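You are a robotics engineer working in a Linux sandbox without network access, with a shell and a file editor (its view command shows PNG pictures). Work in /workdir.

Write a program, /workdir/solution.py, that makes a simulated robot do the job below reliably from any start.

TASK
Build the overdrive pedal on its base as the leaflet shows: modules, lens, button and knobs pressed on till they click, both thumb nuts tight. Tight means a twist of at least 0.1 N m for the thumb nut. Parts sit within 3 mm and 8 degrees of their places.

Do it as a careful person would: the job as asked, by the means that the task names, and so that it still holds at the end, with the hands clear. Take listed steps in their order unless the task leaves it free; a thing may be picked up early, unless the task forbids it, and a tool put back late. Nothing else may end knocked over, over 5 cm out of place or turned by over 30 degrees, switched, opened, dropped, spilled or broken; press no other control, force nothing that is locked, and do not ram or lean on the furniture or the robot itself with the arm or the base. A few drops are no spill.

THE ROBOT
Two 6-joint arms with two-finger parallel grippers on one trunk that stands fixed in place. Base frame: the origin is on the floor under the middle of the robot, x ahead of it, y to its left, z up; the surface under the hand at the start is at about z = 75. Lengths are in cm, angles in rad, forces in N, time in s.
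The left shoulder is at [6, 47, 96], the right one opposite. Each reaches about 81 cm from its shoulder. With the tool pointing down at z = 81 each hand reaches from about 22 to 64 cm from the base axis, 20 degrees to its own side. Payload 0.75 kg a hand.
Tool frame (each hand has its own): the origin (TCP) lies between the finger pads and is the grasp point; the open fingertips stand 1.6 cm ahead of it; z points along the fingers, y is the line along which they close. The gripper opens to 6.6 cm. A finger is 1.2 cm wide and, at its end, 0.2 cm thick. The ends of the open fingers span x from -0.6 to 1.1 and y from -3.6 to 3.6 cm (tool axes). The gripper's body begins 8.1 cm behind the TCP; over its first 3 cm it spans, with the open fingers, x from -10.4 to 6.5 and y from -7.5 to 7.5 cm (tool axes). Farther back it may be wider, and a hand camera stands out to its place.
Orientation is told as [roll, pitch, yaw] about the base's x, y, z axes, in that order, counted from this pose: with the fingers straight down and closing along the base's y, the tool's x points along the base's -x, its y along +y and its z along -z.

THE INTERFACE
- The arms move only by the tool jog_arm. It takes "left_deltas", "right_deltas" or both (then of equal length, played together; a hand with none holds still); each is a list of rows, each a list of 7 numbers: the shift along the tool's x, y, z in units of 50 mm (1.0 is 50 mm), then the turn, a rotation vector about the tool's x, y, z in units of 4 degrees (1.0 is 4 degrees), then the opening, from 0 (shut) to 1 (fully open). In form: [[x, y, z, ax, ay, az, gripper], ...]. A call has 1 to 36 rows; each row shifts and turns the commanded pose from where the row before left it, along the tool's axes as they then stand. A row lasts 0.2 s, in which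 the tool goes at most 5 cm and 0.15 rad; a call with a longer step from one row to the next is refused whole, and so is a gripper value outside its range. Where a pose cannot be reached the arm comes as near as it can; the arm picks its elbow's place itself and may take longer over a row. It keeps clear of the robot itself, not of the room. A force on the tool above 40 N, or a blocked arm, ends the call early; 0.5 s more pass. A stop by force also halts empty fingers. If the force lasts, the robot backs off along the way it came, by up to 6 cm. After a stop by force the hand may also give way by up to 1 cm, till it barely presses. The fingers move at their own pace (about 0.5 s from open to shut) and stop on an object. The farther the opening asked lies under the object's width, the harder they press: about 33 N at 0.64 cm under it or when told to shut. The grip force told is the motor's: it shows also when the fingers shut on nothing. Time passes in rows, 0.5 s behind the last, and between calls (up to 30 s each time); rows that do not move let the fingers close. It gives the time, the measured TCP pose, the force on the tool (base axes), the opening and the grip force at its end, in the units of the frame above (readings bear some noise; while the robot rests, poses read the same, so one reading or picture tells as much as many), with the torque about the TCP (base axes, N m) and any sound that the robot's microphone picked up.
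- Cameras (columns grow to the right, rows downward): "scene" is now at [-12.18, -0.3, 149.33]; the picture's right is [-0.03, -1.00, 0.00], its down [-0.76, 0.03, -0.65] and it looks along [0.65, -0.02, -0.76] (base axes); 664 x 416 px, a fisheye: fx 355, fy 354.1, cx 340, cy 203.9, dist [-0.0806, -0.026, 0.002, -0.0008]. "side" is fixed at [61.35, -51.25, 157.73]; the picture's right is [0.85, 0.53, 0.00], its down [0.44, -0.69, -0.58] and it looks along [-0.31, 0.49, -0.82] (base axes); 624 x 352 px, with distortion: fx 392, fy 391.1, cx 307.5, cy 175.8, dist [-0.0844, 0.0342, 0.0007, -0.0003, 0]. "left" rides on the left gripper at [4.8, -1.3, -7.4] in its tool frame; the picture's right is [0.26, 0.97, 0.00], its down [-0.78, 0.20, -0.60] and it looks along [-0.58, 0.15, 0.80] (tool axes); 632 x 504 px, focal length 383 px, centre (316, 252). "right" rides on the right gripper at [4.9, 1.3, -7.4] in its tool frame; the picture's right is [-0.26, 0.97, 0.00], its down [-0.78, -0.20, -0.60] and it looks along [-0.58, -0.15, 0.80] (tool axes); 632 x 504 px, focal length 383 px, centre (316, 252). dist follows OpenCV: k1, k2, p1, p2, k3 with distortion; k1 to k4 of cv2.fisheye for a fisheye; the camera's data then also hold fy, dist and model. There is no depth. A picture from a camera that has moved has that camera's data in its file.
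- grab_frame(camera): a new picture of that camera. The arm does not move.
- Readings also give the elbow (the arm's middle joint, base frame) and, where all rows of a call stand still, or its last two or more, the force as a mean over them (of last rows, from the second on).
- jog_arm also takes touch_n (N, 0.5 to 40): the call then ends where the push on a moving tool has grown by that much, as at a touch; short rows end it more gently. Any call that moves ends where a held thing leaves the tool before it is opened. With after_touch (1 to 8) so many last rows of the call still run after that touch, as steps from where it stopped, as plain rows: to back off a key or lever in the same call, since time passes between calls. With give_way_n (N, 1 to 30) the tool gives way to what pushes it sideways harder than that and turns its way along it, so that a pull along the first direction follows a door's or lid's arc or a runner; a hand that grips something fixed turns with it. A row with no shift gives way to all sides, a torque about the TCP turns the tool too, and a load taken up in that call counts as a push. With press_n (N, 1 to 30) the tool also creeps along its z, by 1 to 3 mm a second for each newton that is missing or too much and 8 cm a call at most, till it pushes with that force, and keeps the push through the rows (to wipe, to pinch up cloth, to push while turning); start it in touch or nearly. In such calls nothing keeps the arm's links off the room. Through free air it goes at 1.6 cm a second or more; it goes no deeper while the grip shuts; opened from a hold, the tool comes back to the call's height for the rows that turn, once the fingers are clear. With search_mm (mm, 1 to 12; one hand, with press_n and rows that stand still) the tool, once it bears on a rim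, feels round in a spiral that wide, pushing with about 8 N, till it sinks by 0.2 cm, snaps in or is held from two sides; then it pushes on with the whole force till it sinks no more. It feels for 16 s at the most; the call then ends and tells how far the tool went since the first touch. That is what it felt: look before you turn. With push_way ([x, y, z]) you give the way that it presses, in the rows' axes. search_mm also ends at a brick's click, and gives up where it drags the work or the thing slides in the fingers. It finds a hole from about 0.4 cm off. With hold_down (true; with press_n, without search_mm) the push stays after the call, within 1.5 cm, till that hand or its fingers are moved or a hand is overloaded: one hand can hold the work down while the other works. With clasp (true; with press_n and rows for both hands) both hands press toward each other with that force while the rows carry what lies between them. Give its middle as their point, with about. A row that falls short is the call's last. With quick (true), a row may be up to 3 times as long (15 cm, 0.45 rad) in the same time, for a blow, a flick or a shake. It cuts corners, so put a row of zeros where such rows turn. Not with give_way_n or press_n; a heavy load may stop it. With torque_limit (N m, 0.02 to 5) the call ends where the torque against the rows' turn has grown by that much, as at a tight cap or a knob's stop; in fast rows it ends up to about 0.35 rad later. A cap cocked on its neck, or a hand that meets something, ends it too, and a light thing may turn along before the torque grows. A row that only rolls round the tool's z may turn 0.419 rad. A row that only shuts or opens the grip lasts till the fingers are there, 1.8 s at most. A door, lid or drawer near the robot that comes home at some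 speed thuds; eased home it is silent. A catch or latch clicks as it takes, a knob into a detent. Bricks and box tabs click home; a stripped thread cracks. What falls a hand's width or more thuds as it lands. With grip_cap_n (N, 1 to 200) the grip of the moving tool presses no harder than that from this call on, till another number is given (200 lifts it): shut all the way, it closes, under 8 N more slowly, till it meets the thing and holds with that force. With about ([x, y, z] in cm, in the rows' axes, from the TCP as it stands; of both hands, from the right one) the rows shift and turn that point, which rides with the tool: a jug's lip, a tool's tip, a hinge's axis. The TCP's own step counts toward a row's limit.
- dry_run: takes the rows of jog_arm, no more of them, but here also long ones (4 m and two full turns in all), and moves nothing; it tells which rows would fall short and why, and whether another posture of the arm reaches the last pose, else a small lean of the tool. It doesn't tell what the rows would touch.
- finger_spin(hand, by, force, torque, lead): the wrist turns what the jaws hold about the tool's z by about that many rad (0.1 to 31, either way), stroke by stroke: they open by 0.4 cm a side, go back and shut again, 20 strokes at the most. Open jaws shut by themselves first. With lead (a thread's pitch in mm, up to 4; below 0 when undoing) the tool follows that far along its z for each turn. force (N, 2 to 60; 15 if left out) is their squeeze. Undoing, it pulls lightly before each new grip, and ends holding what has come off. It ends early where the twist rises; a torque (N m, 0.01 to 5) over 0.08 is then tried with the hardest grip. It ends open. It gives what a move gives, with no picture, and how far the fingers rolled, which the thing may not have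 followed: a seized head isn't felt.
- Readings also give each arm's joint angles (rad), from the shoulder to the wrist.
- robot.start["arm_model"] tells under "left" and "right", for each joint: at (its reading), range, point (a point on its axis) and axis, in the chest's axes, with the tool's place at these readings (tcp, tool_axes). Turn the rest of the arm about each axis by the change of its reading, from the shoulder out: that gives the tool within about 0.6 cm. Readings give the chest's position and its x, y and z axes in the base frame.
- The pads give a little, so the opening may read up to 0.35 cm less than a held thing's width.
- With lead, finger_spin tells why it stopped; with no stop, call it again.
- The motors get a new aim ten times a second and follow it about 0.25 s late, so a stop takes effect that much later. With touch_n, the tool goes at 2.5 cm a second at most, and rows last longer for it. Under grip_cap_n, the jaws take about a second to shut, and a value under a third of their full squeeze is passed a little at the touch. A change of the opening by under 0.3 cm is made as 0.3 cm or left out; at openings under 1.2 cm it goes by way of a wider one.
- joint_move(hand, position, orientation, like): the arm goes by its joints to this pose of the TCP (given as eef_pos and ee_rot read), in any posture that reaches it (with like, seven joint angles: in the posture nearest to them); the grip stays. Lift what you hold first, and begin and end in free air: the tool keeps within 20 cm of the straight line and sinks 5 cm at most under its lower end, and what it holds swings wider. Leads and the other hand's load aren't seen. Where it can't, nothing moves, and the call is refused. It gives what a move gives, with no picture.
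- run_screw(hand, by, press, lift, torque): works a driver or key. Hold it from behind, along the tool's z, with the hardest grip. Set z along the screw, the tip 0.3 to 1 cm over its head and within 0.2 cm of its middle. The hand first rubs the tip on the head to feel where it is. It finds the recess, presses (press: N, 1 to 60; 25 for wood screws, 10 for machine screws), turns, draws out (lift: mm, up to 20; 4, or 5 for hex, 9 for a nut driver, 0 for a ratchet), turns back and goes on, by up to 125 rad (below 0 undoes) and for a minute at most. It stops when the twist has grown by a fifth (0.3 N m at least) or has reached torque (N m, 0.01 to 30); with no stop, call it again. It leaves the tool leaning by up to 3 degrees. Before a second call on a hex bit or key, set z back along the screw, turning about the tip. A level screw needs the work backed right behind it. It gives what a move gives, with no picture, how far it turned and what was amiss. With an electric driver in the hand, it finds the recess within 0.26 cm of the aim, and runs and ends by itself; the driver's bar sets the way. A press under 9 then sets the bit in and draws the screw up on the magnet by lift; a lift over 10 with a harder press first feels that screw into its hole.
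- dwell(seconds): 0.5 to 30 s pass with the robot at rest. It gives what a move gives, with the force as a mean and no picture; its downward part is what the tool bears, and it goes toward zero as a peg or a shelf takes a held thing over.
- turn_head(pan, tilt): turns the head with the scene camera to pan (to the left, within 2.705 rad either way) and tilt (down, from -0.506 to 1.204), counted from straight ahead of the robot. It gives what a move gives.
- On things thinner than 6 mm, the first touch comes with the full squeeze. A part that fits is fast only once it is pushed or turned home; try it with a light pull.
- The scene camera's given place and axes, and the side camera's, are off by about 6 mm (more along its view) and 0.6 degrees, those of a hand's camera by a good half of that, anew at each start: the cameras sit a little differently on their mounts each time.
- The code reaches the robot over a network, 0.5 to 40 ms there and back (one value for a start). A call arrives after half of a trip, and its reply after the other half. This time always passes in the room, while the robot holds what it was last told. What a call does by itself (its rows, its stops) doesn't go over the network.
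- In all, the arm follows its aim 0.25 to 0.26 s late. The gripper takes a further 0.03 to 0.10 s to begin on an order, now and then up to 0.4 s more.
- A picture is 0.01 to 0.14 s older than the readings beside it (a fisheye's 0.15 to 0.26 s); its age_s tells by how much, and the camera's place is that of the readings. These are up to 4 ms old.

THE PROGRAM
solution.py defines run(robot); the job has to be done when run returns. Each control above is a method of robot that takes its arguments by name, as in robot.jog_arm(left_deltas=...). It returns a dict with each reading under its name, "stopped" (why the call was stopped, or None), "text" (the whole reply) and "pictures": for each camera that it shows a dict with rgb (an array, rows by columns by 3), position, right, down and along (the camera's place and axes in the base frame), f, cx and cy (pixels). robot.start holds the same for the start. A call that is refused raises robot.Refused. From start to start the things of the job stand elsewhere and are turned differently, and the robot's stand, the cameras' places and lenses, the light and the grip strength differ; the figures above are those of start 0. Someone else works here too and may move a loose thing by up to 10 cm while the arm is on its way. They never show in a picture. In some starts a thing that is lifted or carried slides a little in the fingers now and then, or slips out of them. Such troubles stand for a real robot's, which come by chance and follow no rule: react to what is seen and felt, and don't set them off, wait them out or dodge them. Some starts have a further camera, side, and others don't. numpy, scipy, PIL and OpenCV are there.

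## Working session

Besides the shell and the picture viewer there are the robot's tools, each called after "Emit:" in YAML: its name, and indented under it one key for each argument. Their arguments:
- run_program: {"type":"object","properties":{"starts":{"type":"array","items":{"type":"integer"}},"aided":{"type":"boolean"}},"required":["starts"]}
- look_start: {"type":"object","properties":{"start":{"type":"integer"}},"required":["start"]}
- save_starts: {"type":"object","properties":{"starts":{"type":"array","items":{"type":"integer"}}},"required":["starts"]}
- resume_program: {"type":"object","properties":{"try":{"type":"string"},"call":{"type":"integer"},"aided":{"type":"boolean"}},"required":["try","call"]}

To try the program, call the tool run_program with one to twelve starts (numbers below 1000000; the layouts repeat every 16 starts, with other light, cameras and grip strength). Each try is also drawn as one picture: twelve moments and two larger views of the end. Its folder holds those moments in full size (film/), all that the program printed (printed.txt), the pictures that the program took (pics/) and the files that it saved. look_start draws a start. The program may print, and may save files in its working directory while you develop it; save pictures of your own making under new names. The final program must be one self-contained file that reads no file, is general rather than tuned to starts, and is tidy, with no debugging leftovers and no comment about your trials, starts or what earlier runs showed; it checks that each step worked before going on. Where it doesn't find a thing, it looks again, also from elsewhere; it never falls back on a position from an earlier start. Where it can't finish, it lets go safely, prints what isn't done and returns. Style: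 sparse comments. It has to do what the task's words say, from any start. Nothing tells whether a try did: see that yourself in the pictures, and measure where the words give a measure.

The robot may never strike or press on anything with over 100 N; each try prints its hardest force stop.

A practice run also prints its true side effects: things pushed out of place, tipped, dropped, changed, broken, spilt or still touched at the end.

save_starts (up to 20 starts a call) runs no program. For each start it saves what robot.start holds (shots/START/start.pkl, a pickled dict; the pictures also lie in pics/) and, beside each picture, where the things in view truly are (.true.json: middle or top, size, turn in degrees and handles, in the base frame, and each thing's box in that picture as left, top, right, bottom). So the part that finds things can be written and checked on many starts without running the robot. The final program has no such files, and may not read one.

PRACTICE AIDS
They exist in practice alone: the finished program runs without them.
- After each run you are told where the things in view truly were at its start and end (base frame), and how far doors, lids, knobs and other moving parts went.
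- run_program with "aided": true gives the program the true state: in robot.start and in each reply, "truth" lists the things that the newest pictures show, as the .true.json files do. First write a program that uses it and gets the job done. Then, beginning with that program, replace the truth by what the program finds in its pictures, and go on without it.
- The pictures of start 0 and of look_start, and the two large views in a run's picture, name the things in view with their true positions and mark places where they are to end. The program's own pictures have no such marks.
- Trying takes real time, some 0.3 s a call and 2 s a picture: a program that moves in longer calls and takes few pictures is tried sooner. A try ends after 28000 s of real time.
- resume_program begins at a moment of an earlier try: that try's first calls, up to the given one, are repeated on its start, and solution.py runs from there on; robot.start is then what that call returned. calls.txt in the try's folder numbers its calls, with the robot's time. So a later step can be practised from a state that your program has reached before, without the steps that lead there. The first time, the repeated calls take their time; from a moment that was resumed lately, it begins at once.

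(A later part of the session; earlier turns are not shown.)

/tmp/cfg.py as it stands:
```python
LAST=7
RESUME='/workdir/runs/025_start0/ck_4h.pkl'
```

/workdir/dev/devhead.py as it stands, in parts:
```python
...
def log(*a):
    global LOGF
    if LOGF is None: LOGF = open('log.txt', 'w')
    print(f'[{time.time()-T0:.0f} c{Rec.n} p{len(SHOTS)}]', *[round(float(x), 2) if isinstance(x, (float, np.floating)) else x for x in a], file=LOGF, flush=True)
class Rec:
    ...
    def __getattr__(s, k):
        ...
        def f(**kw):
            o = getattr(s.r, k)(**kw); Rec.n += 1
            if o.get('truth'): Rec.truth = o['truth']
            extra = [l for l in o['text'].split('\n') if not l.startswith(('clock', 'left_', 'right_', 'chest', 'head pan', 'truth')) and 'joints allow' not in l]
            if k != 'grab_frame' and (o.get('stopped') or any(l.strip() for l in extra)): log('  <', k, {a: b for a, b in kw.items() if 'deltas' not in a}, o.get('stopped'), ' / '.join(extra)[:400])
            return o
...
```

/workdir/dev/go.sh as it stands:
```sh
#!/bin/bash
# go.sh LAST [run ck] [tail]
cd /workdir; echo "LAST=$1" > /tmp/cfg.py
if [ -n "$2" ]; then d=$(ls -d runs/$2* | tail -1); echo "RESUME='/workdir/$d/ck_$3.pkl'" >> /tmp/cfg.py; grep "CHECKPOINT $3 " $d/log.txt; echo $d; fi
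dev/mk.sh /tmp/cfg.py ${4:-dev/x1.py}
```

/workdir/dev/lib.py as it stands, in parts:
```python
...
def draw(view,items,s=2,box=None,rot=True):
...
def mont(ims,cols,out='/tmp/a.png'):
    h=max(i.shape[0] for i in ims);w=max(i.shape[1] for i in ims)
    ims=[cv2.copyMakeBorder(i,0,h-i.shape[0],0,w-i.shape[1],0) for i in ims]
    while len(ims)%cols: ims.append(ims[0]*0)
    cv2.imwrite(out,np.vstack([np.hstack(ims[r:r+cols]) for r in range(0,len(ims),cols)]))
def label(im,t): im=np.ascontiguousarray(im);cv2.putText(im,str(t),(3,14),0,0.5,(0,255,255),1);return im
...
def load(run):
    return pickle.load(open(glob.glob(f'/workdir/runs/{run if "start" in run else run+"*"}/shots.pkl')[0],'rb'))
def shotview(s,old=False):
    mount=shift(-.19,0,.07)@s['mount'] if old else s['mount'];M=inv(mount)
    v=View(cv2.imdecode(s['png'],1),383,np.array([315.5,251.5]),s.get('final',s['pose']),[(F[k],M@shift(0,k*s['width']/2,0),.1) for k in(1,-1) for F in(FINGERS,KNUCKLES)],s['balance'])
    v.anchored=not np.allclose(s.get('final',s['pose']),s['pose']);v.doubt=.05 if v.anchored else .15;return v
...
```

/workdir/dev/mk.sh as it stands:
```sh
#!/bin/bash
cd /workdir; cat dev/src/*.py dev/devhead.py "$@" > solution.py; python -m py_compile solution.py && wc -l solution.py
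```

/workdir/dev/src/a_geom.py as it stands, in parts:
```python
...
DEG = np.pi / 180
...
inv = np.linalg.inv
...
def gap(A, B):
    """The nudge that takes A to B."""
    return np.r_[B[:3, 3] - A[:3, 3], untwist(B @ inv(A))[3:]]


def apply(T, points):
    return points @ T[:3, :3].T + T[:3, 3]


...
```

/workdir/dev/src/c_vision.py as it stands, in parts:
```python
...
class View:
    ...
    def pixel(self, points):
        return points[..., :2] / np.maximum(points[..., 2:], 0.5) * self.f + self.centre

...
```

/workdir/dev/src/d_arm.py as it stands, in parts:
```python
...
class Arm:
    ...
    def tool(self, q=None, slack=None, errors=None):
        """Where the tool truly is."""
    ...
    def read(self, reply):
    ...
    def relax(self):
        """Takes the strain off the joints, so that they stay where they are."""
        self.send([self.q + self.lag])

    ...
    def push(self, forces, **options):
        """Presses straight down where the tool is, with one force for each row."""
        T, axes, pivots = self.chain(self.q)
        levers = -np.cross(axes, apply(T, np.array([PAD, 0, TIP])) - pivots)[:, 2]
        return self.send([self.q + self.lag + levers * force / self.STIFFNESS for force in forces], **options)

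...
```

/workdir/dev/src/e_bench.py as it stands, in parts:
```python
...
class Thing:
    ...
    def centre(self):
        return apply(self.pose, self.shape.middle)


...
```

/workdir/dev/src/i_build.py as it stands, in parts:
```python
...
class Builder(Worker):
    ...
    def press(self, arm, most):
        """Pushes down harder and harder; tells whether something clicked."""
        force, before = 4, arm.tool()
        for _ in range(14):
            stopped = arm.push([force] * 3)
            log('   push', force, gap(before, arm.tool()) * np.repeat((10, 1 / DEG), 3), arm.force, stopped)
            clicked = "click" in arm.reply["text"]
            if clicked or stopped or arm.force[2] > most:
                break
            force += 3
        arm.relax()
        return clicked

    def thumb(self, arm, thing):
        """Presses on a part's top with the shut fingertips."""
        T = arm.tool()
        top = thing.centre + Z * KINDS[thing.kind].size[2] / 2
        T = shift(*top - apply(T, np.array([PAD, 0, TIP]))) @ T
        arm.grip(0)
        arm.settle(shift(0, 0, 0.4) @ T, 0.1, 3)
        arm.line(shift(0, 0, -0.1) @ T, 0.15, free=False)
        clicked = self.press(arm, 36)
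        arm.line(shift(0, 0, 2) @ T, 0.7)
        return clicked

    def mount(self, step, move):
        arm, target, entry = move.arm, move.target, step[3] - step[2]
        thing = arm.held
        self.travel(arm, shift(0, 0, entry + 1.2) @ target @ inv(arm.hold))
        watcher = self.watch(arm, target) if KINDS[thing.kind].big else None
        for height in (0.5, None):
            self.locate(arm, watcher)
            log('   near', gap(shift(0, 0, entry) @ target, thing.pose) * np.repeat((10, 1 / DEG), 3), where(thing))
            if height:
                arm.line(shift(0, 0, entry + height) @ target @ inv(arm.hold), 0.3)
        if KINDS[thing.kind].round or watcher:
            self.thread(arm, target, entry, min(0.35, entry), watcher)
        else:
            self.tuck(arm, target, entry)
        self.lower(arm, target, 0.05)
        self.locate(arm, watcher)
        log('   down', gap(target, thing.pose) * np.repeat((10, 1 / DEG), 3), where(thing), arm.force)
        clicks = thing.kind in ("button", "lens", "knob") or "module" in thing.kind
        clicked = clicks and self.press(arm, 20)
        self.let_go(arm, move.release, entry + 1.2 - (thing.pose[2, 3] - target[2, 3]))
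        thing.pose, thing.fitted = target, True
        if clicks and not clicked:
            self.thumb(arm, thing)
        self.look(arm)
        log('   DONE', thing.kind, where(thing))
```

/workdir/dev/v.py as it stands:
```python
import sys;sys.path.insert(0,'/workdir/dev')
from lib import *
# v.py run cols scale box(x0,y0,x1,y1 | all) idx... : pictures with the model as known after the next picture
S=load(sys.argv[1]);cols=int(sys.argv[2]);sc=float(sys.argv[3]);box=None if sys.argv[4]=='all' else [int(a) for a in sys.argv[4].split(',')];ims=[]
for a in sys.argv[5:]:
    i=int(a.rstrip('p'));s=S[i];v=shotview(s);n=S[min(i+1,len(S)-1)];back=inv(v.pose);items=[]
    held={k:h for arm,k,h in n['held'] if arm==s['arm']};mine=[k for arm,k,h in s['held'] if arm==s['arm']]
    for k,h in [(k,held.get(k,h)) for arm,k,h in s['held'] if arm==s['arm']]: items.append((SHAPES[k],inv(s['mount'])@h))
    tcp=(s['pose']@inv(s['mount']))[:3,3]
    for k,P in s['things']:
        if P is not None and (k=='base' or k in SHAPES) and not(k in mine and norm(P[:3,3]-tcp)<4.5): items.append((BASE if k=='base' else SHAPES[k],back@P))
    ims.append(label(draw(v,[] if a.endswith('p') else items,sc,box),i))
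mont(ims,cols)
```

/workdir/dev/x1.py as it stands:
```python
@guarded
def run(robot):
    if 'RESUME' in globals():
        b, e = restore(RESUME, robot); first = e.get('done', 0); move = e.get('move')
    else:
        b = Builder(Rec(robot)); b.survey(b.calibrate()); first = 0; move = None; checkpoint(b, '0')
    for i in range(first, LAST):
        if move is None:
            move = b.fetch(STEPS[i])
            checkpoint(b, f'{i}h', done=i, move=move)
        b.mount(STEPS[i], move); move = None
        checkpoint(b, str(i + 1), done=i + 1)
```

```bash
cd /workdir; W=190 dev/L | grep -v "locate\|sight\|gauge\|grip\|near"
```

```text
/workdir/runs/026_start0
[11 c326 p3] above [ 0.14 -1.16 -0.68 -0.04 0.27 -0.1 ] ('T', [42.8, 9.6, 80.1], -91.0, 163) (-1, -1)
[31 c328 p4] TUCK [ 0.25 -0.15 -2.96 -0.18 -0.2 -0.14] ('T', [42.7, 9.7, 79.2], -90.0, 180) [-2. 1.3 -0.7]
[32 c329 p5] down [ 0.29 -0.21 0.26 -0.1 -0.21 -0.17] ('T', [42.7, 9.7, 79.2], -90.0, 180) [-2. 1.3 -0.7]
[36 c330 p5] push 4 [-0.17 0.24 0.13 0.1 0.08 0. ] [-1.1 0.9 1.6] False
[40 c331 p5] push 7 [ 0.29 0.44 -0.21 0.22 -0.12 -0.1 ] [-0.2 -1.1 7.8] False
[44 c332 p5] push 10 [-0.08 0.46 -0.59 0.28 -0.2 -0.2 ] [-0.1 -0.3 11.8] False
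[48 c333 p5] push 13 [-0.07 0.5 -0.63 0.28 -0.26 -0.23] [-0.4 -1.2 14. ] False
[52 c334 p5] push 16 [-0.26 0.27 -0.67 0.37 -0.32 -0.33] [-1.1 0.2 19.4] False
[56 c335 p5] push 19 [ 0.07 0.19 -0.44 0.44 -0.33 -0.41] [ 0. 1.5 21.2] False
[74 c343 p5] push 4 [ 0.27 -0.23 0.27 -0.04 -0.04 0. ] [0.4 0.5 4.8] False
[78 c344 p5] push 7 [-0.32 0.01 0.15 -0.08 -0. 0.05] [-0.2 -0.1 6.7] False
[82 c345 p5] push 10 [ 0. 0.04 0.1 -0.08 -0.08 0.02] [-1. 0.2 10.7] False
[87 c346 p5] push 13 [ 0.52 0.09 0.01 -0.05 -0.24 0.02] [-0.9 0.9 16. ] False
[90 c347 p5] push 16 [ 0.29 0.2 -0.31 0.15 -0.13 0.02] [-1.4 0.8 19.1] False
[94 c348 p5] push 19 [ 0.27 0.09 -0.33 0.33 -0.3 -0.06] [-0.4 0.1 22.2] False
[98 c349 p5] push 22 [-0.15 0.11 -0.38 0.37 -0.26 -0.09] [-2.1 0.7 24.1] False
[102 c350 p5] push 25 [ 0.17 0.09 -0.42 0.42 -0.34 -0.11] [-1.6 0.7 29.7] False
[106 c351 p5] push 28 [ 0.38 -0.18 -0.48 0.54 -0.64 -0.22] [-0.7 -0.7 35. ] False
[110 c352 p5] push 31 [ 0.61 0.02 -0.52 0.64 -0.74 -0.33] [-0.6 0.9 37.6] False
[117 c355 p6] DONE red module ('T', [42.7, 9.7, 79.2], -89.0, 180)
[117 c355 p6] CHECKPOINT 5 call 355
[119 c355 p6] move yellow module right stage 1.28 (53.1,-21.1) yaw -6 pitch 15 st 49.5 -> (34.6,4.7) yaw 60 pitch 15 st 53.9 w 1.2 open 2.4 hold [ 0.36 -0. 1.26]
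[155 c370 p10] set down [-1. -0.16 -0.72 0.26 0.1 0.02]
[158 c372 p10] move yellow module left final 0.22 (34.9,4.6) yaw -30 pitch 0 st 51.3 -> (42.1,5.9) yaw -90 pitch 0 st 54.9 w 2.0 open 3.2 hold [0.36 0. 1.42]
[173 c382 p13] CHECKPOINT 5h call 382
[184 c388 p16] above [ 0.62 0.61 -0.6 0.22 0.14 -0.14] ('T', [42.8, 6.4, 80.0], -91.0, 17) (1, -1)
[205 c390 p17] TUCK [-0.05 -0.14 -1.33 -0.41 -0.34 -0.18] ('T', [42.7, 6.3, 79.3], -90.0, 1) [-2. 3. 2.4]
[212 c393 p18] above [-0.72 -0.07 -0.72 0.43 0.24 -0.16] ('T', [42.6, 6.4, 80.0], -91.0, 16) (1, -1)
[236 c395 p19] TUCK [ 0.03 -0.06 -1.32 -0.53 -0.21 0.27] ('T', [42.7, 6.3, 79.3], -90.0, 1) [-2.2 3.6 3. ]
[244 c398 p20] above [-0.73 0.98 -0.54 0.14 0.15 -0.1 ] ('T', [42.7, 6.5, 80.1], -91.0, 17) (1, -1)
[265 c400 p21] TUCK [ 0.07 -0.18 -1.39 -0.6 -0.41 0.11] ('T', [42.7, 6.4, 79.3], -90.0, 1) [-2.7 2.4 1.2]
[273 c403 p22] above [ 0.64 1.03 -1.63 0.39 0.09 0.13] ('T', [42.7, 6.5, 79.9], -89.0, 17) (1, 1)
[294 c405 p23] TUCK [ 0.33 -0.24 -1.24 -0.06 -0.03 -0.16] ('T', [42.8, 6.3, 79.3], -90.0, 0) [-3.4 2.8 5.6]
[303 c408 p24] above [-0.12 -0.04 -1.35 -0.51 0.11 0.16] ('T', [42.7, 6.2, 80.0], -89.0, 16) (-1, -1)
[321 c410 p25] TUCK [ 0.21 -0.34 -1.51 -0.18 -0.44 0. ] ('T', [42.7, 6.2, 79.3], -90.0, 0) [0.4 1.2 9.6]
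[326 c411 p25] lower [ 0.34 -0.26 2.46 0.03 -0.02 0. ] [-2.8 4.5 3.5]
[326 c412 p26] down [ 0.2 -0.26 1.87 -0.03 -0.06 -0.06] ('T', [42.8, 6.2, 79.3], -90.0, 0) [-2.8 4.5 3.5]
[330 c413 p26] push 4 [ 0.23 -0.2 -0.1 -0.04 -0.04 0. ] [-0.3 0.5 8.7] False
[334 c414 p26] push 7 [-0.08 -0.05 -0.4 0.17 -0.19 -0.15] [-1.4 -0.5 9.2] False
[338 c415 p26] push 10 [ 0.19 -0.08 -0.5 0.13 -0.32 -0.2 ] [-1.3 0.2 12.1] False
[343 c416 p26] push 13 [ 0.17 0.15 -1.14 0.25 -0.28 -0.21] [-2.2 2.2 16.4] False
[348 c417 p26] push 16 [ 0.35 -0.25 -1. 0.34 -0.45 -0.36] [-2.3 0.7 19. ] False
[352 c418 p26] push 19 [ 0.5 -0.13 -1.03 0.41 -0.54 -0.43] [-1.5 0.1 22.6] False
[370 c426 p26] push 4 [ 0.2 0.12 0.02 0.1 -0.1 -0.01] [ 1.2 -1.4 4.9] False
[374 c427 p26] push 7 [-0.89 0.29 -0.44 0.22 -0.04 -0.07] [-1.2 0.6 5.9] False
[379 c428 p26] push 10 [-0.08 0.37 -0.33 0.13 -0.27 -0.17] [ 0.5 -1.7 11.5] False
[383 c429 p26] push 13 [-0.12 0.3 -0.34 0.34 -0.48 -0.33] [-1.1 -0.3 12.5] False
[387 c430 p26] push 16 [-0.46 0.32 -0.98 0.65 -0.5 -0.49] [-1.2 1.5 17. ] False
[392 c431 p26] push 19 [-0.2 0.41 -1.31 1.09 -0.56 -0.55] [-1.1 0.5 21.1] False
[397 c432 p26] < jog_arm {} None heard: snap
[397 c432 p26] push 22 [ 0.03 -0.04 -1.92 1.34 -0.61 -0.76] [-0.6 2.5 24.9] False
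[401 c433 p26] push 25 [-0.16 0.09 -2.23 1.64 -0.74 -0.94] [-2.2 1.5 28.7] False
[405 c434 p26] push 28 [-0.32 0.04 -2.7 1.84 -0.85 -1.03] [-2.5 2.8 30.5] False
[409 c435 p26] push 31 [-0.04 0.06 -2.72 1.98 -0.99 -1.02] [-2.6 2. 36.7] False
[414 c438 p27] DONE yellow module ('T', [42.7, 6.2, 79.2], -91.0, 0)
[414 c438 p27] CHECKPOINT 6 call 438
[416 c438 p27] move blue module right stage 3.61 (42.3,-25.3) yaw -179 pitch -37 st 32.6 -> (35.0,-5.1) yaw 120 pitch 52 st 46.8 w 2.0 open 3.2 hold [0.36 0. 1.52]
[456 c455 p31] set down [ 0.72 0.59 -0.34 0.4 -0.34 -0.26]
[461 c457 p31] move blue module left final 0.52 (34.5,-4.5) yaw -60 pitch 8 st 56.2 -> (42.1,1.6) yaw -90 pitch 8 st 56.1 w 2.0 open 3.2 hold [0.36 0. 1.48]
[481 c472 p34] CHECKPOINT 6h call 472
[490 c478 p37] above [-0.49 -0.42 0.49 -0.08 0.21 -0.23] ('T', [42.7, 1.8, 80.2], -91.0, 19) (1, -1)
[509 c480 p38] TUCK [-0.09 -0.14 -1.56 -0.13 -0.32 -0.06] ('T', [42.7, 1.8, 79.3], -90.0, 3) [-3.3 3.2 2.6]
[514 c481 p38] lower [ 0.11 -0.4 1.85 -0.01 -0.08 -0.09] [-2.4 3.2 1.3]
[515 c482 p39] down [-0. -0.36 1.41 0.13 -0.12 -0.1 ] ('T', [42.7, 1.8, 79.3], -90.0, 3) [-2.4 3.2 1.3]
[519 c483 p39] push 4 [-0.09 0.33 -0.53 0.18 -0.15 -0.13] [-1.8 0.3 5.1] False
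[523 c484 p39] push 7 [-0.3 -0.19 -0.79 0.36 -0.55 -0.21] [ 0.8 -0.7 9.9] False
[527 c485 p39] push 10 [-0.29 -0.22 -0.69 0.54 -0.85 -0.3 ] [ 0.5 -1.7 12.2] False
[531 c486 p39] push 13 [-0.01 -0.19 -0.79 0.69 -1.14 -0.35] [-0.8 0.9 15.4] False
[534 c487 p39] push 16 [-0.14 -0.26 -0.95 1.06 -1.56 -0.59] [-0.3 -0.3 19.5] False
[538 c488 p39] < jog_arm {} None heard: snap
[538 c488 p39] push 19 [-0.63 -0.16 -1.99 1.37 -1.98 -0.85] [-2.4 0.4 21.4] False
[552 c495 p39] push 4 [-0.05 0. 0.05 -0. -0. -0. ] [-1.2 0.5 4.7] False
[556 c496 p39] push 7 [ 0.25 -0.07 0.41 -0.18 -0.24 0. ] [-0.2 -0.1 9.2] False
[559 c497 p39] push 10 [-0.48 0.02 -0.25 0.14 -0.14 -0.07] [-2.2 0.7 10.6] False
[563 c498 p39] push 13 [-0.07 -0.06 -0.34 0.13 -0.22 -0.08] [-0.3 -0.3 16.5] False
[567 c499 p39] push 16 [-0.1 -0.01 -0.21 0.27 -0.56 -0.2 ] [-2.3 0.3 19.7] False
[570 c500 p39] push 19 [-0.26 -0.14 -0.3 0.46 -0.75 -0.38] [-2. 1.3 22.9] False
[574 c501 p39] push 22 [ 0.13 -0.11 -0.33 0.5 -0.91 -0.42] [-1.4 0.8 27.8] False
[578 c502 p39] push 25 [-0.41 -0.1 -0.85 1.01 -1.32 -0.86] [-1.6 0.2 28.9] False
[581 c503 p39] push 28 [-0.03 0.01 -0.8 1.36 -1.72 -1.13] [-0.8 0.4 35.3] False
[585 c504 p39] push 31 [-0.07 -0.3 -0.9 1.59 -2.1 -1.38] [-2. -0.8 39.8] False
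[587 c505 p39] < jog_arm {} stopped in row 1 (left hand): the force on the tool passed its limit at 40 N (the readings are from after the stop); the commanded pose is now the measured one 
[589 c506 p39] < jog_arm {} None stops so far: 1, the hardest at 40 N
[590 c507 p40] DONE blue module ('T', [42.7, 1.9, 79.2], -91.0, 0)
[590 c507 p40] CHECKPOINT 7 call 507
```

```bash
cd /workdir; python - <<'E'
import sys;sys.path.insert(0,'dev')
from lib import *
ims=[]
for run,idx,kind in (('026',[6,7,10,11,26],'yellow module'),('024',[0,1,4,5,8,9],'red module'),('026',[27,28,31,32],'blue module'),('026',[39],'red module')):
    S=load(run)
    for i in idx:
        s=S[i];v=shotview(s);P=[p for k,p in s['things'] if k==kind][0];u=v.pixel(apply(inv(v.pose),P[:3,3]));r=45
        ims.append(label(draw(v,[],3.4,[u[0]-r,u[1]-r,u[0]+r,u[1]+r]),f'{run} {i}'))
mont(ims,4)
E
```

```text
Traceback (most recent call last):
  File "<stdin>", line 8, in <module>
  File "/workdir/dev/lib.py", line 26, in label
    def label(im,t): im=np.ascontiguousarray(im);cv2.putText(im,str(t),(3,14),0,0.5,(0,255,255),1);return im
                                                 ~~~~~~~~~~~^^^^^^^^^^^^^^^^^^^^^^^^^^^^^^^^^^^^^^
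cv2.error: OpenCV(4.12.0) :-1: error: (-5:Bad argument) in function 'putText'
> Overload resolution failed:
>  - img data type = object is not supported
>  - Expected Ptr<cv::UMat> for argument 'img'
```

View /tmp/a.png

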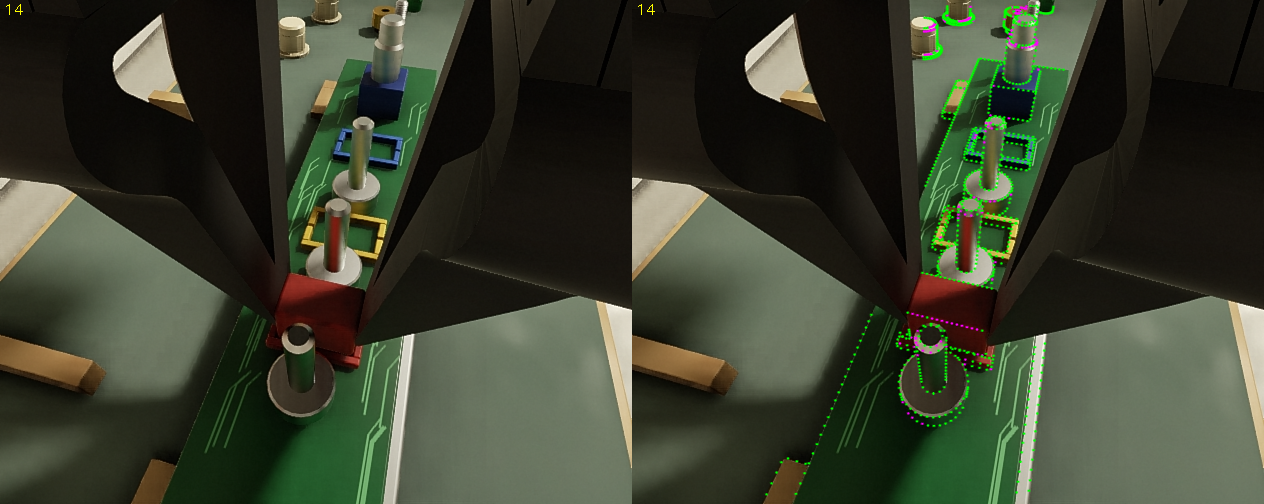

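```bash
cd /workdir; python - <<'E'
import sys;sys.path.insert(0,'dev')
from lib import *
ims=[]
for run,idx,kind in (('026',[6,7,10,11,26],'yellow module'),('024',[0,1,4,5,8,9],'red module'),('026',[27,28,31,32],'blue module'),('026',[39],'red module')):
    S=load(run)
    for i in idx:
        s=S[i];v=shotview(s);P=[p for k,p in s['things'] if k==kind][0];u=np.clip(v.pixel(apply(inv(v.pose),P[:3,3])),50,450);r=45
        ims.append(label(draw(v,[],3.2,[u[0]-r,u[1]-r,u[0]+r,u[1]+r]),f'{run} {i}'))
mont(ims,4)
E
```

```text
(no output)
```

View /tmp/a.png

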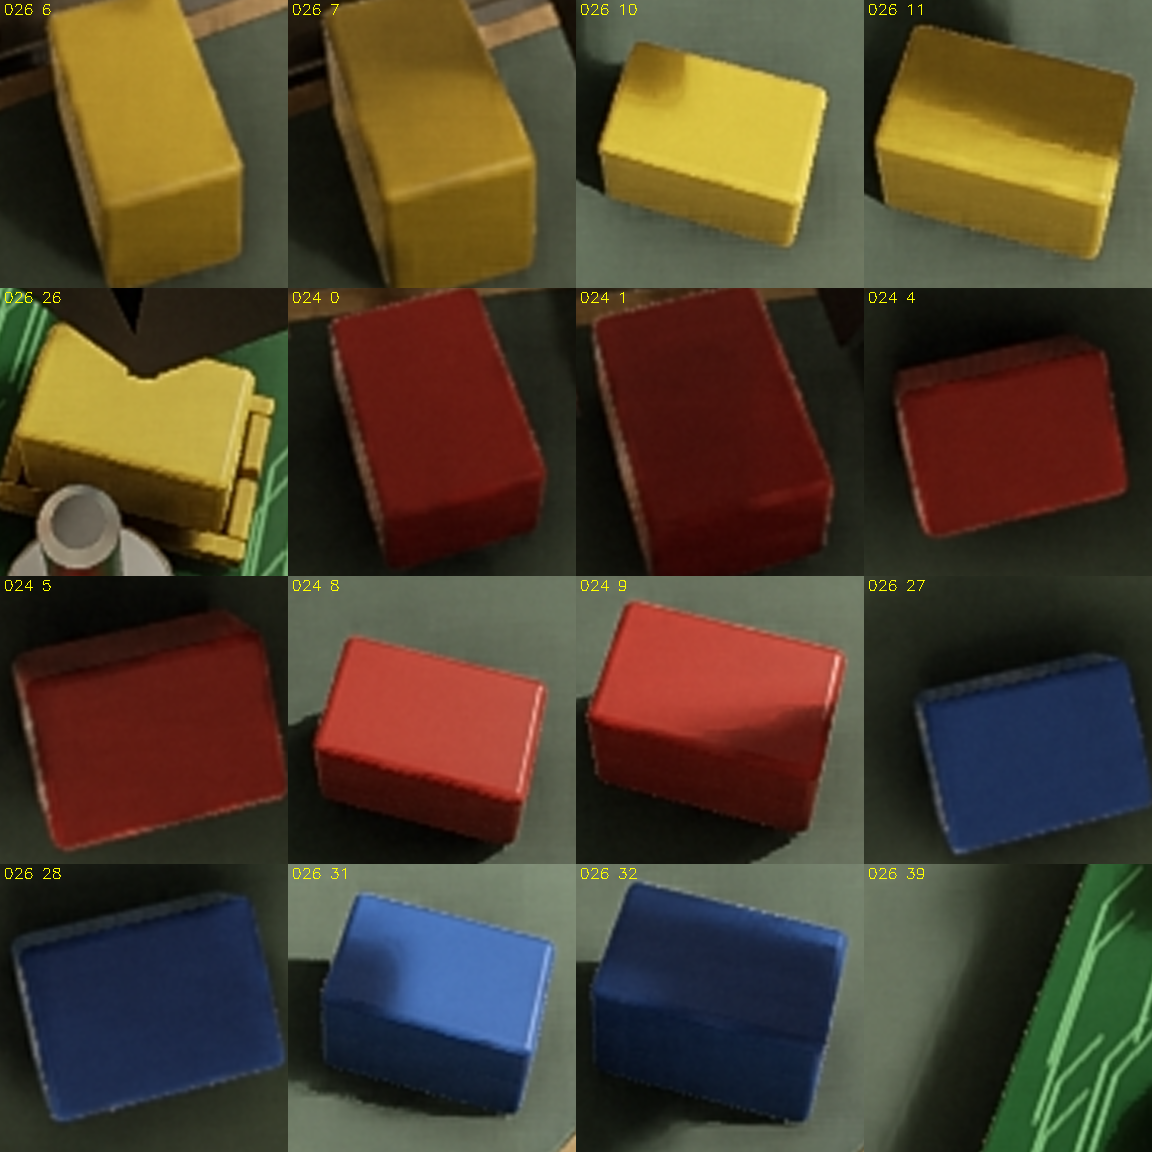

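```bash
cd /workdir
python - <<'E'
def sub(f,a,b,n=1):
    s=open(f).read(); assert s.count(a)>=1,(f,a); open(f,'w').write(s.replace(a,b) if n==0 else s.replace(a,b,n))
f='dev/src/i_build.py'
s=open(f).read()
a=s.index('''        force, before = 4''');b=s.index("    def thumb(")
s=s[:a]+'''        force, gain, before, clicked = 0, 1.2, arm.tool(), False
        for goal in (most / 3, most * 2 / 3, most * 0.9, most):
            forces = np.linspace(force, goal / gain, 4)
            stopped = arm.push([*forces[1:], forces[-1]])
            force = forces[-1]
            log('   push', force, gap(before, arm.tool()) * np.repeat((10, 1 / DEG), 3), arm.force, stopped)
            clicked = "snap" in arm.reply["text"] or "click" in arm.reply["text"]
            if clicked or stopped:
                break
            gain = np.clip((gain + arm.force[2] / force) / 2, 0.8, 1.6) if goal > 12 else gain
        arm.relax()
        return clicked

'''+s[b:]
s=s.replace("self.press(arm, 20)","self.press(arm, 23)").replace("self.press(arm, 36)","self.press(arm, 35)")
open(f,'w').write(s)
E
dev/go.sh 10 026 7
```

```text
[590 c507 p40] CHECKPOINT 7 call 507
runs/026_start0
1876 solution.py
```

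Emit:
resume_program:
  try: "026_start0"
  call: 507
  aided: true

```text
start 0: the program ran to its end; ended at 848 s after 78 calls; force stops 1, the hardest at 40 N; side effects: none; picture: runs/027_start0/film.png
truly, at the start (base frame, cm): block battery middle [35.0, -25.1, 76.7], turned -85.0 degrees; long spacer middle [34.1, 17.0, 76.8], turned 104.0 degrees; long spacer middle [40.4, 36.5, 76.8], turned 125.0 degrees; pedal circuit board middle [52.0, 5.0, 78.8], turned -90.0 degrees; short spacer middle [37.0, 15.4, 76.7], turned -59.0 degrees; short spacer middle [46.1, 34.3, 76.7], turned -54.0 degrees; pedal cover middle [51.8, 30.5, 78.2], turned -90.0 degrees; tone module middle [53.4, -18.2, 76.5], turned 93.0 degrees; tone module middle [53.8, -21.0, 76.6], turned -96.0 degrees; tone module middle [44.3, -25.2, 76.5], turned 1.0 degrees; thumb nut middle [44.2, -15.0, 76.5], turned -47.0 degrees; thumb nut middle [53.7, -14.7, 76.5], turned 18.0 degrees; lamp lens middle [42.5, -19.2, 76.4], turned -23.0 degrees; foot button middle [44.3, -31.6, 76.5], turned 173.0 degrees; pedal knob middle [49.5, -10.4, 76.8], turned 159.0 degrees; pedal knob middle [48.5, -15.8, 76.8], turned 88.0 degrees
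truly, at the end (base frame, cm): pedal circuit board middle [42.7, 5.1, 80.2], turned -90.0 degrees; short spacer middle [42.8, -4.4, 79.3], turned -97.0 degrees; pedal cover middle [51.8, 30.5, 78.2], turned -90.0 degrees; tone module middle [42.8, 9.8, 79.2], turned -90.0 degrees; tone module middle [42.7, 6.4, 79.2], turned -91.0 degrees; tone module middle [42.7, 1.9, 79.2], turned -91.0 degrees; thumb nut middle [44.2, -15.0, 76.5], turned -47.0 degrees; thumb nut middle [53.7, -14.7, 76.5], turned 18.0 degrees; lamp lens middle [42.5, -19.2, 76.4], turned -23.0 degrees; foot button middle [44.3, -31.6, 76.5], turned 173.0 degrees; pedal knob middle [49.5, -10.4, 76.8], turned 159.0 degrees; pedal knob middle [48.5, -15.8, 76.8], turned 88.0 degrees; pedal knob middle [53.5, -24.9, 76.8], turned 104.0 degrees; pedal base middle [42.7, 5.0, 78.7], turned -90.0 degrees; pedal kit board middle [44.2, 5.0, 75.9], turned -90.0 degrees; pedal leaflet middle [66.3, 6.1, 89.3], turned -86.0 degrees
truly, parts that move: adding machine zero key slides from 0 (shut) to 3 (open) mm: -0 at the start, -0 to -0 on the way, -0 at the end; adding machine one key slides from 0 (shut) to 3 (open) mm: -0 at the start, -0 to -0 on the way, -0 at the end; adding machine total key slides from 0 (shut) to 3 (open) mm: -0 at the start, -0 to -0 on the way, -0 at the end; label printer print key slides from 0 (shut) to 3 (open) mm: -0 at the start, -0 to -0 on the way, -0 at the end; pencil sharpener shavings tray slides from 0 (shut) to 85 (open) mm: 0 at the start, 0 to 0 on the way, 0 at the end; postal scale tare key slides from 0 (shut) to 3 (open) mm: -0 at the start, -0 to -0 on the way, -0 at the end
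ent call last):
  File "solution.py", line 1852, in run
    try: f(robot)
         ~^^^^^^^
  File "solution.py", line 1873, in run
    move = b.fetch(STEPS[i])
  File "solution.py", line 1603, in fetch
    move = self.plan(thing, self.place_of(step), rise)
  File "solution.py", line 1510, in plan
    raise Trouble(f"no grip reaches the {thing.kind}")
<run_path>.Trouble: no grip reaches the cover

148 s
```

```bash
cd /workdir; W=190 dev/L | grep -v "sight\|grip\|near\|lower" | tail -60
```

```text
[59 c547 p11] < jog_arm {} None stops so far: 1, the hardest at 40 N
[60 c548 p11] < jog_arm {} None stops so far: 1, the hardest at 40 N
[61 c549 p11] < jog_arm {} None stops so far: 1, the hardest at 40 N
[63 c550 p11] < jog_arm {} None stops so far: 1, the hardest at 40 N
[64 c551 p12] gauge short spacer 0.78 39.95 [-0.33 0.08 -0.45 0.12 0.61 -0.03] width 1.09
[64 c551 p12] CHECKPOINT 8h call 551
[70 c552 p12] < jog_arm {} None stops so far: 1, the hardest at 40 N
[70 c553 p13] locate [0.76 0.79 0.72] [ 40. 103. 184.] moved [ 0.73 -0.79 1.47] hold [ 0.06 0.05 -0.11 0.19 -0.12 -0.05]
[72 c554 p13] < jog_arm {} None stops so far: 1, the hardest at 40 N
[72 c555 p14] locate [0.78 0.78 0.72] [ 40. 89. 184.] moved [ 0.13 0.27 -0.3 ] hold [-0.01 0.01 -0.01 0.02 -0.06 -0.01]
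[74 c556 p14] < jog_arm {} None stops so far: 1, the hardest at 40 N
[77 c557 p14] < jog_arm {} None stops so far: 1, the hardest at 40 N
[77 c558 p15] locate [0.81 0.71 0.73] [ 40. 86. 186.] moved [-0.02 -0.44 0.13] hold [ 0.01 -0.03 -0.01 0.02 -0.02 -0.01]
[77 c558 p15] above [ 1.6 2.81 -3.33 0.68 -0.26 0.53] ('T', [42.9, -4.2, 82.4], -96.0, 0) [-2.57 -3.73 -3.84 -8.88 0.88 6.6 ] [ 4.52 13.1 6.05 3.2 2.33 4.8 ]
[85 c559 p15] < jog_arm {} None stops so far: 1, the hardest at 40 N
[85 c560 p16] locate [0.74 0.77 0.7 ] [ 40. 94. 174.] moved [0.33 0.34 0.26] hold [-0. -0.04 0. 0.02 0.04 -0.01]
[85 c560 p16] PECK [0. 0.] [ 3.07 0.12 0.11 0.26 -0.69 0.12] ('T', [43.0, -4.5, 82.4], -96.0, 1) [-0.3 -0.1 6.2]
[88 c561 p16] < jog_arm {} None stops so far: 1, the hardest at 40 N
[89 c562 p16] < jog_arm {} None stops so far: 1, the hardest at 40 N
[91 c563 p16] < jog_arm {} None stops so far: 1, the hardest at 40 N
[91 c564 p17] locate [0.73 0.78 0.71] [ 40. 92. 184.] moved [-0.34 0.11 -0.51] hold [-0.02 0.01 0.01 0.01 -0.01 -0. ]
[91 c564 p17] above [ 0.92 1.48 -2.18 0.49 -0.21 0.17] ('T', [42.8, -4.3, 82.5], -96.0, 0) [-2.62 -6. -2.27 -5.68 0.34 4.02] [ 4.53 13.78 6.52 3.2 2.49 4.8 ]
[96 c565 p17] < jog_arm {} None stops so far: 1, the hardest at 40 N
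[97 c566 p18] locate [0.74 0.79 0.7 ] [ 40. 91. 176.] moved [ 0.38 -0.88 2.75] hold [-0.01 -0. 0. 0.01 -0.01 -0. ]
[97 c566 p18] PECK [0. 0.] [ 0.81 0.04 -0.98 0.18 -0.3 0. ] ('T', [42.7, -4.4, 82.0], -96.0, 0) [-2. 2.1 -0.2]
[100 c567 p18] < jog_arm {} None stops so far: 1, the hardest at 40 N
[102 c568 p18] < jog_arm {} None stops so far: 1, the hardest at 40 N
[103 c569 p18] < jog_arm {} None stops so far: 1, the hardest at 40 N
[104 c570 p19] locate [0.77 0.58 0.73] [ 40. 112. 163.] moved [-0.04 0.53 -1.79] hold [ 0.02 0.02 -0.05 0.02 -0.02 -0.01]
[104 c570 p19] above [ 2.67 -1.57 2.88 -0.31 -0.48 0.15] ('T', [43.1, -4.6, 83.0], -96.0, 1) [-2.66 -6.35 -1.08 -3.09 -0.61 3.1 ] [ 4.54 13.89 5.92 3.2 2.78 4.8 ]
[110 c571 p19] < jog_arm {} None stops so far: 1, the hardest at 40 N
[111 c572 p20] locate [0.75 0.62 0.73] [ 40. 96. 175.] moved [-0.07 -0.33 0.58] hold [-0. -0.02 0.03 0.01 -0. -0. ]
[111 c572 p20] PECK [0.8 0. ] [ 2.49 -0.34 0.15 -0.01 -0.34 -0.08] ('T', [43.0, -4.5, 82.4], -97.0, 1) [-0.2 0.8 5.1]
[113 c573 p20] < jog_arm {} None stops so far: 1, the hardest at 40 N
[115 c574 p20] < jog_arm {} None stops so far: 1, the hardest at 40 N
[116 c575 p20] < jog_arm {} None stops so far: 1, the hardest at 40 N
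[116 c576 p21] locate [0.77 0.61 0.71] [ 40. 93. 184.] moved [-0.25 -0.02 -0.45] hold [ 0.05 0.03 -0.05 -0. 0.08 0. ]
[116 c576 p21] above [ 0.71 1.24 -1.35 0.49 -0.07 0.01] ('T', [42.8, -4.2, 82.6], -97.0, 0) [-2.29 -7.96 0.66 -0.54 -1.89 2.55] [ 4.65 14.37 6.44 3.2 3.16 4.8 ]
[122 c577 p21] < jog_arm {} None stops so far: 1, the hardest at 40 N
[123 c578 p22] locate [0.76 0.59 0.75] [ 40. 83. 187.] moved [ 0.12 -0.16 0.7 ] hold [-0.03 0.01 -0.05 0.01 -0.05 -0. ]
[123 c578 p22] PECK [0. 0.8] [-0.25 0.64 -4.46 0.18 0.2 -0.06] ('T', [42.7, -4.4, 81.9], -97.0, 0) [-0.1 0.6 0.6]
[128 c579 p22] < jog_arm {} None stops so far: 1, the hardest at 40 N
[132 c580 p22] < jog_arm {} None stops so far: 1, the hardest at 40 N
[137 c581 p22] < jog_arm {} None stops so far: 1, the hardest at 40 N
[138 c582 p23] locate [0.77 0.7 0.72] [ 28. 84. 178.] moved [-0.17 -0.12 -0.09] hold [ 0.05 -0.01 0.01 0.02 -0.07 -0.01]
[138 c582 p23] down [ 0.58 -0.06 1.23 0.13 0.03 -0.01] ('T', [42.8, -4.5, 79.4], -96.0, 1) [0.2 0.3 0.7]
[143 c583 p23] < jog_arm {} None stops so far: 1, the hardest at 40 N
[147 c584 p23] < jog_arm {} None stops so far: 1, the hardest at 40 N
[148 c585 p24] DONE short spacer ('T', [42.8, -4.4, 79.3], -97.0, 0)
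[148 c585 p24] CHECKPOINT 9 call 585
[148 c585 p24] Traceback (most recent call last):
 File "solution.py", line 1852, in run
 try: f(robot)
 ~^^^^^^^
 File "solution.py", line 1873, in run
 move = b.fetch(STEPS[i])
 File "solution.py", line 1603, in fetch
 move = self.plan(thing, self.place_of(step), rise)
 File "solution.py", line 1510, in plan
```

```bash
cd /workdir; sed -i "s/'head pan', 'truth'))/'head pan', 'truth', 'stops so far'))/" dev/devhead.py; python - <<'E'
import sys;sys.path.insert(0,'dev')
from lib import *
ims=[]
for i in range(16):
    im=cv2.imread(f'shots/{i}/pics/000_scene.png')[130:270,90:330]
    ims.append(label(cv2.resize(im,None,fx=1.4,fy=1.4,interpolation=cv2.INTER_CUBIC),i))
mont(ims,4,'/tmp/b.png')
E
python dev/v.py 027 2 1 all 17 19; ls shots/*/pics/000_side.png
```

```text
shots/0/pics/000_side.png
shots/1/pics/000_side.png
shots/10/pics/000_side.png
shots/11/pics/000_side.png
shots/12/pics/000_side.png
shots/13/pics/000_side.png
shots/14/pics/000_side.png
shots/15/pics/000_side.png
shots/2/pics/000_side.png
shots/3/pics/000_side.png
shots/4/pics/000_side.png
shots/5/pics/000_side.png
shots/6/pics/000_side.png
shots/7/pics/000_side.png
shots/8/pics/000_side.png
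shots/9/pics/000_side.png
```

View /tmp/b.png

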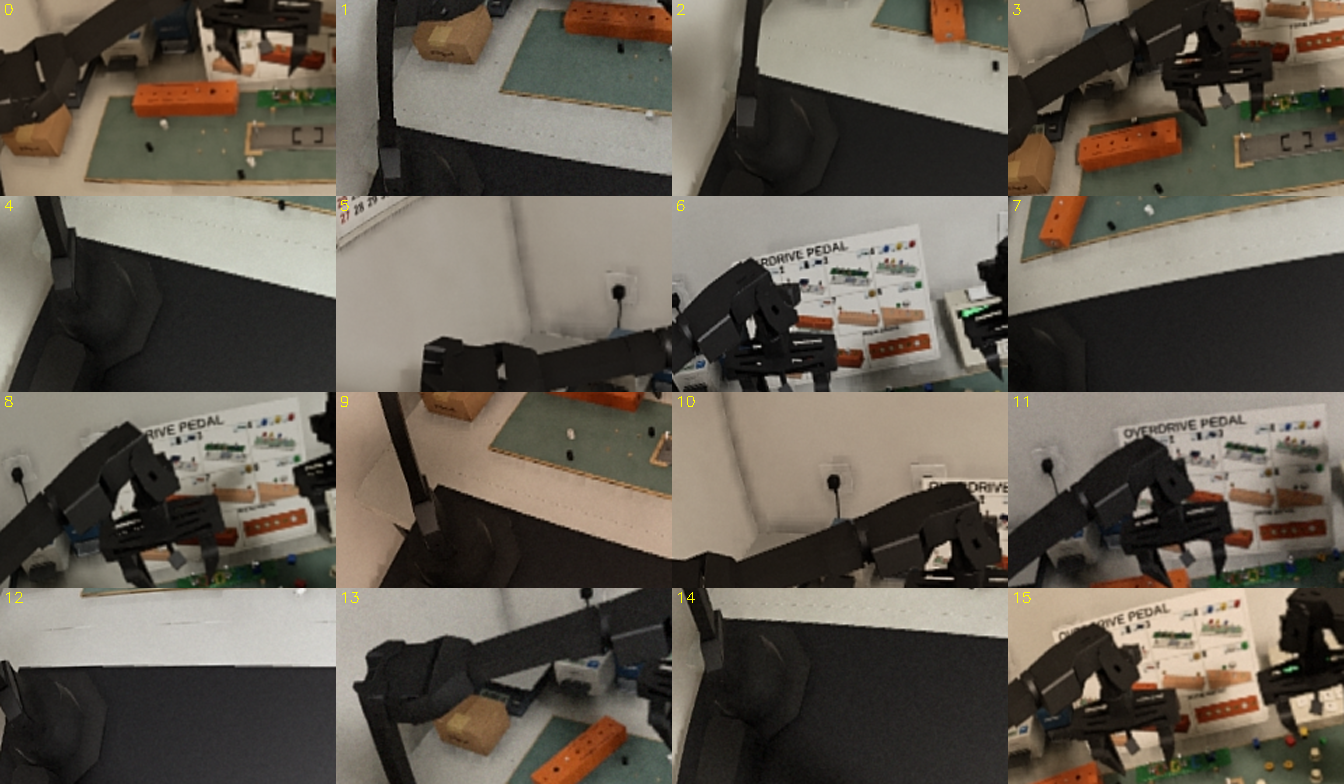

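View /tmp/a.png

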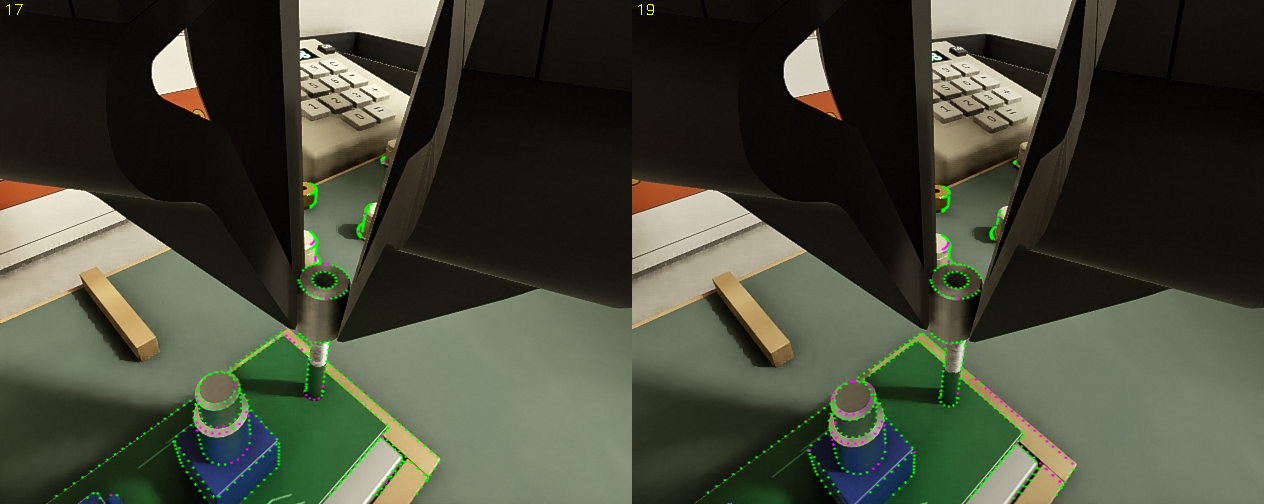

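```bash
cd /workdir; cat dev/dimfit.py dev/fit_base.py | cut -c1-260
```

```text
from lib import *
def dimfit(build,dims,sig,groups,rounds=(12,8,5,3,2,2),verbose=True):
    """build(dims)->dict name->Shape; groups: list of dict(terms=[(view,name)],place,sigma,x). Schur over group params."""
    keys=list(sig);d0=dict(dims);dims=dict(dims)
    for reach in rounds:
        S=build(dims);Sd=[build({**dims,k:dims[k]+1e-3}) if k!='zoom' else S for k in keys]
        H=np.diag([sig[k]**-2. for k in keys]);b=np.array([(d0[k]-dims[k])/sig[k]**2 for k in keys]);sup=[]
        for g in groups:
            for v,n in g['terms']: v.f=383*dims.get('zoom',1)
            F=Fit([(v,S[n]) for v,n in g['terms']],g['place'],g['sigma'],(reach,),g.get('x'));g['x']=F.x;g['fit']=F;sup+=F.support
            backs=[inv(T) for T in F.poses]
            chain=slope(lambda y:np.array([untwist(B@T) for B,T in zip(backs,g['place'](y))]),F.x)[1]
            n=len(F.x);A=np.zeros((n+len(keys),)*2);r=np.zeros(n+len(keys));A[:n,:n]=np.diag(np.array(g['sigma'])**-2.);r[:n]=-F.x/np.array(g['sigma'])**2
            for (v,nm),t,T,C in zip(g['terms'],F.traces,F.poses,chain):
                if not len(t.uv): continue
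                miss,J,trust=t.pull(T,max(.8,reach*.35));eye=inv(T)[:3,3];P0=S[nm].outline(eye)[0];Jd=np.zeros((len(miss),len(keys)))
                for i,k in enumerate(keys):
                    if k=='zoom': Jd[:,i]=((t.uv-v.centre)*t.normal).sum(1);continue
                    P1=Sd[i][nm].outline(eye)[0]
                    if len(P1)!=len(P0): continue
                    dP=(P1-P0)[t.index]/1e-3
                    if abs(dP).max()>20:
                        from scipy.spatial import cKDTree
                        dP=(P1[cKDTree(P1).query(P0[t.index])[1]]-P0[t.index])/1e-3;dP[abs(dP).max(1)>20]=0
                    Jd[:,i]=(J[:,:3]*dP).sum(1)
                JJ=np.c_[J@C,Jd];W=JJ.T*(t.weight*trust/.5);A+=W@JJ;r+=W@miss
            K=A[n:,:n]@inv(A[:n,:n]);H+=A[n:,n:]-K@A[:n,n:];b+=r[n:]-K@r[:n];g['K']=K
        st=inv(H)@b
        for g in groups: g['x']=g['x']-g['K'].T@st
        for k,s in zip(keys,st): dims[k]+=s
        if verbose: print(reach,'support',np.mean(sup).round(3),'step',abs(st).max().round(3))
    sd=np.sqrt(np.diag(inv(H)))
    print(' '.join(f'{k}={dims[k]:.3f}' +(f'(±{s:.2f})' if s>.012 else '') for k,s in zip(keys,sd)))
    return dims
from dimfit import *
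def build(d):
    s = Shape("metal", 0.25).box((-d['L'], d['L']), (-d['W'], d['W']), (-d['T'], d['z0']), d['bv'], 0.6)
    for x in POSTS:
        s.lathe(x, 0, [(d['pr'], d['z0']), (d['pr'], d['ph'] - d['pc']), (d['pt'], d['ph'])], weight=1.5)
    s.painted("blue").box((d['b0'], d['b1']), (-d['bw'], d['bw']), (0, 0.01), weight=1.5).painted("wood")
    for end, arm in zip(both(d['w0'], d['w1']), both(d['w4'], d['w0'])):
        s.box(end, (-d['w3'], d['w3']), (d['wb'], d['wh']), d['wv'])
        for ys in both(d['w2'], d['w3']):
            s.box(arm, ys, (d['wb'], d['wh']), d['wv'])
    s.painted("black")
    for end, arm in zip(both(d['h0'], d['h1']), both(d['h4'], d['h0'])):
        s.box(end, (-d['h3'], d['h3']), (d['hb'], d['hh']), d['hv'])
        for ys in both(d['h2'], d['h3']):
            s.box(arm, ys, (d['hb'], d['hh']), d['hv'])
    return dict(base=s)
dims=dict(L=11,W=2.9,T=.48,z0=0,bv=.1,pr=.25,ph=5.33,pc=.18,pt=.15,b0=5.4,b1=7.4,bw=1,w0=11.05,w1=11.85,w2=2.95,w3=3.75,w4=8.5,wb=-.46,wh=-.1,wv=.03,h0=2.5,h1=2.8,h2=1.4,h3=1.7,h4=1.2,hb=0,hh=.5,hv=.04,zoom=1.)
groups=[]
for run,idx in (('013_start0',list(range(4,14))+list(range(17,28))),('016_start0',(6,7,9,11,16,20)),('017_start0',(0,4,9)),('012_start2',list(range(4,14))+list(range(17,28))),('012_start1',list(range(4,14))+list(range(17,28)))):
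    S=load(run)
    for i in idx:
        s=S[i];v=shotview(s,old=run<'013');n=S[min(i+1,len(S)-1)]
        v.screens+=[(SHAPES[k],inv(s['mount'])@h,0.05) for a,k,h in s['held']]
        T=inv(v.pose)@(S[-1] if run<'014' else s)['things'][0][1]
        g=dict(terms=[(v,'base')],place=lambda x,T=T:[T@twist(x)],sigma=[.3]*3+[.02]*3,i=i,run=run)
        F=Fit([(v,BASE)],g['place'],g['sigma'],(8,4,3));g['x']=F.x
        if F.support[0]>.6 and F.seen[0]>100: groups.append(g);g['s0']=F.support[0]
print(len(groups),np.mean([g['s0'] for g in groups]))
sig={k:.06 for k in dims};sig['zoom']=.003
for k in('bv','wv','hv'): sig[k]=.03
dims=dimfit(build,dims,sig,groups,(4,3,3,2,2,2))
S=build(dims);gs=[g for g in groups if (g['run'],g['i']) in(('013_start0',8),('013_start0',12),('016_start0',16),('016_start0',9))]
mont([draw(g['terms'][0][0],[(S[n],T) for (v,n),T in zip(g['terms'],g['fit'].poses)],2,(0,0,500,330)) for g in gs],2)
```

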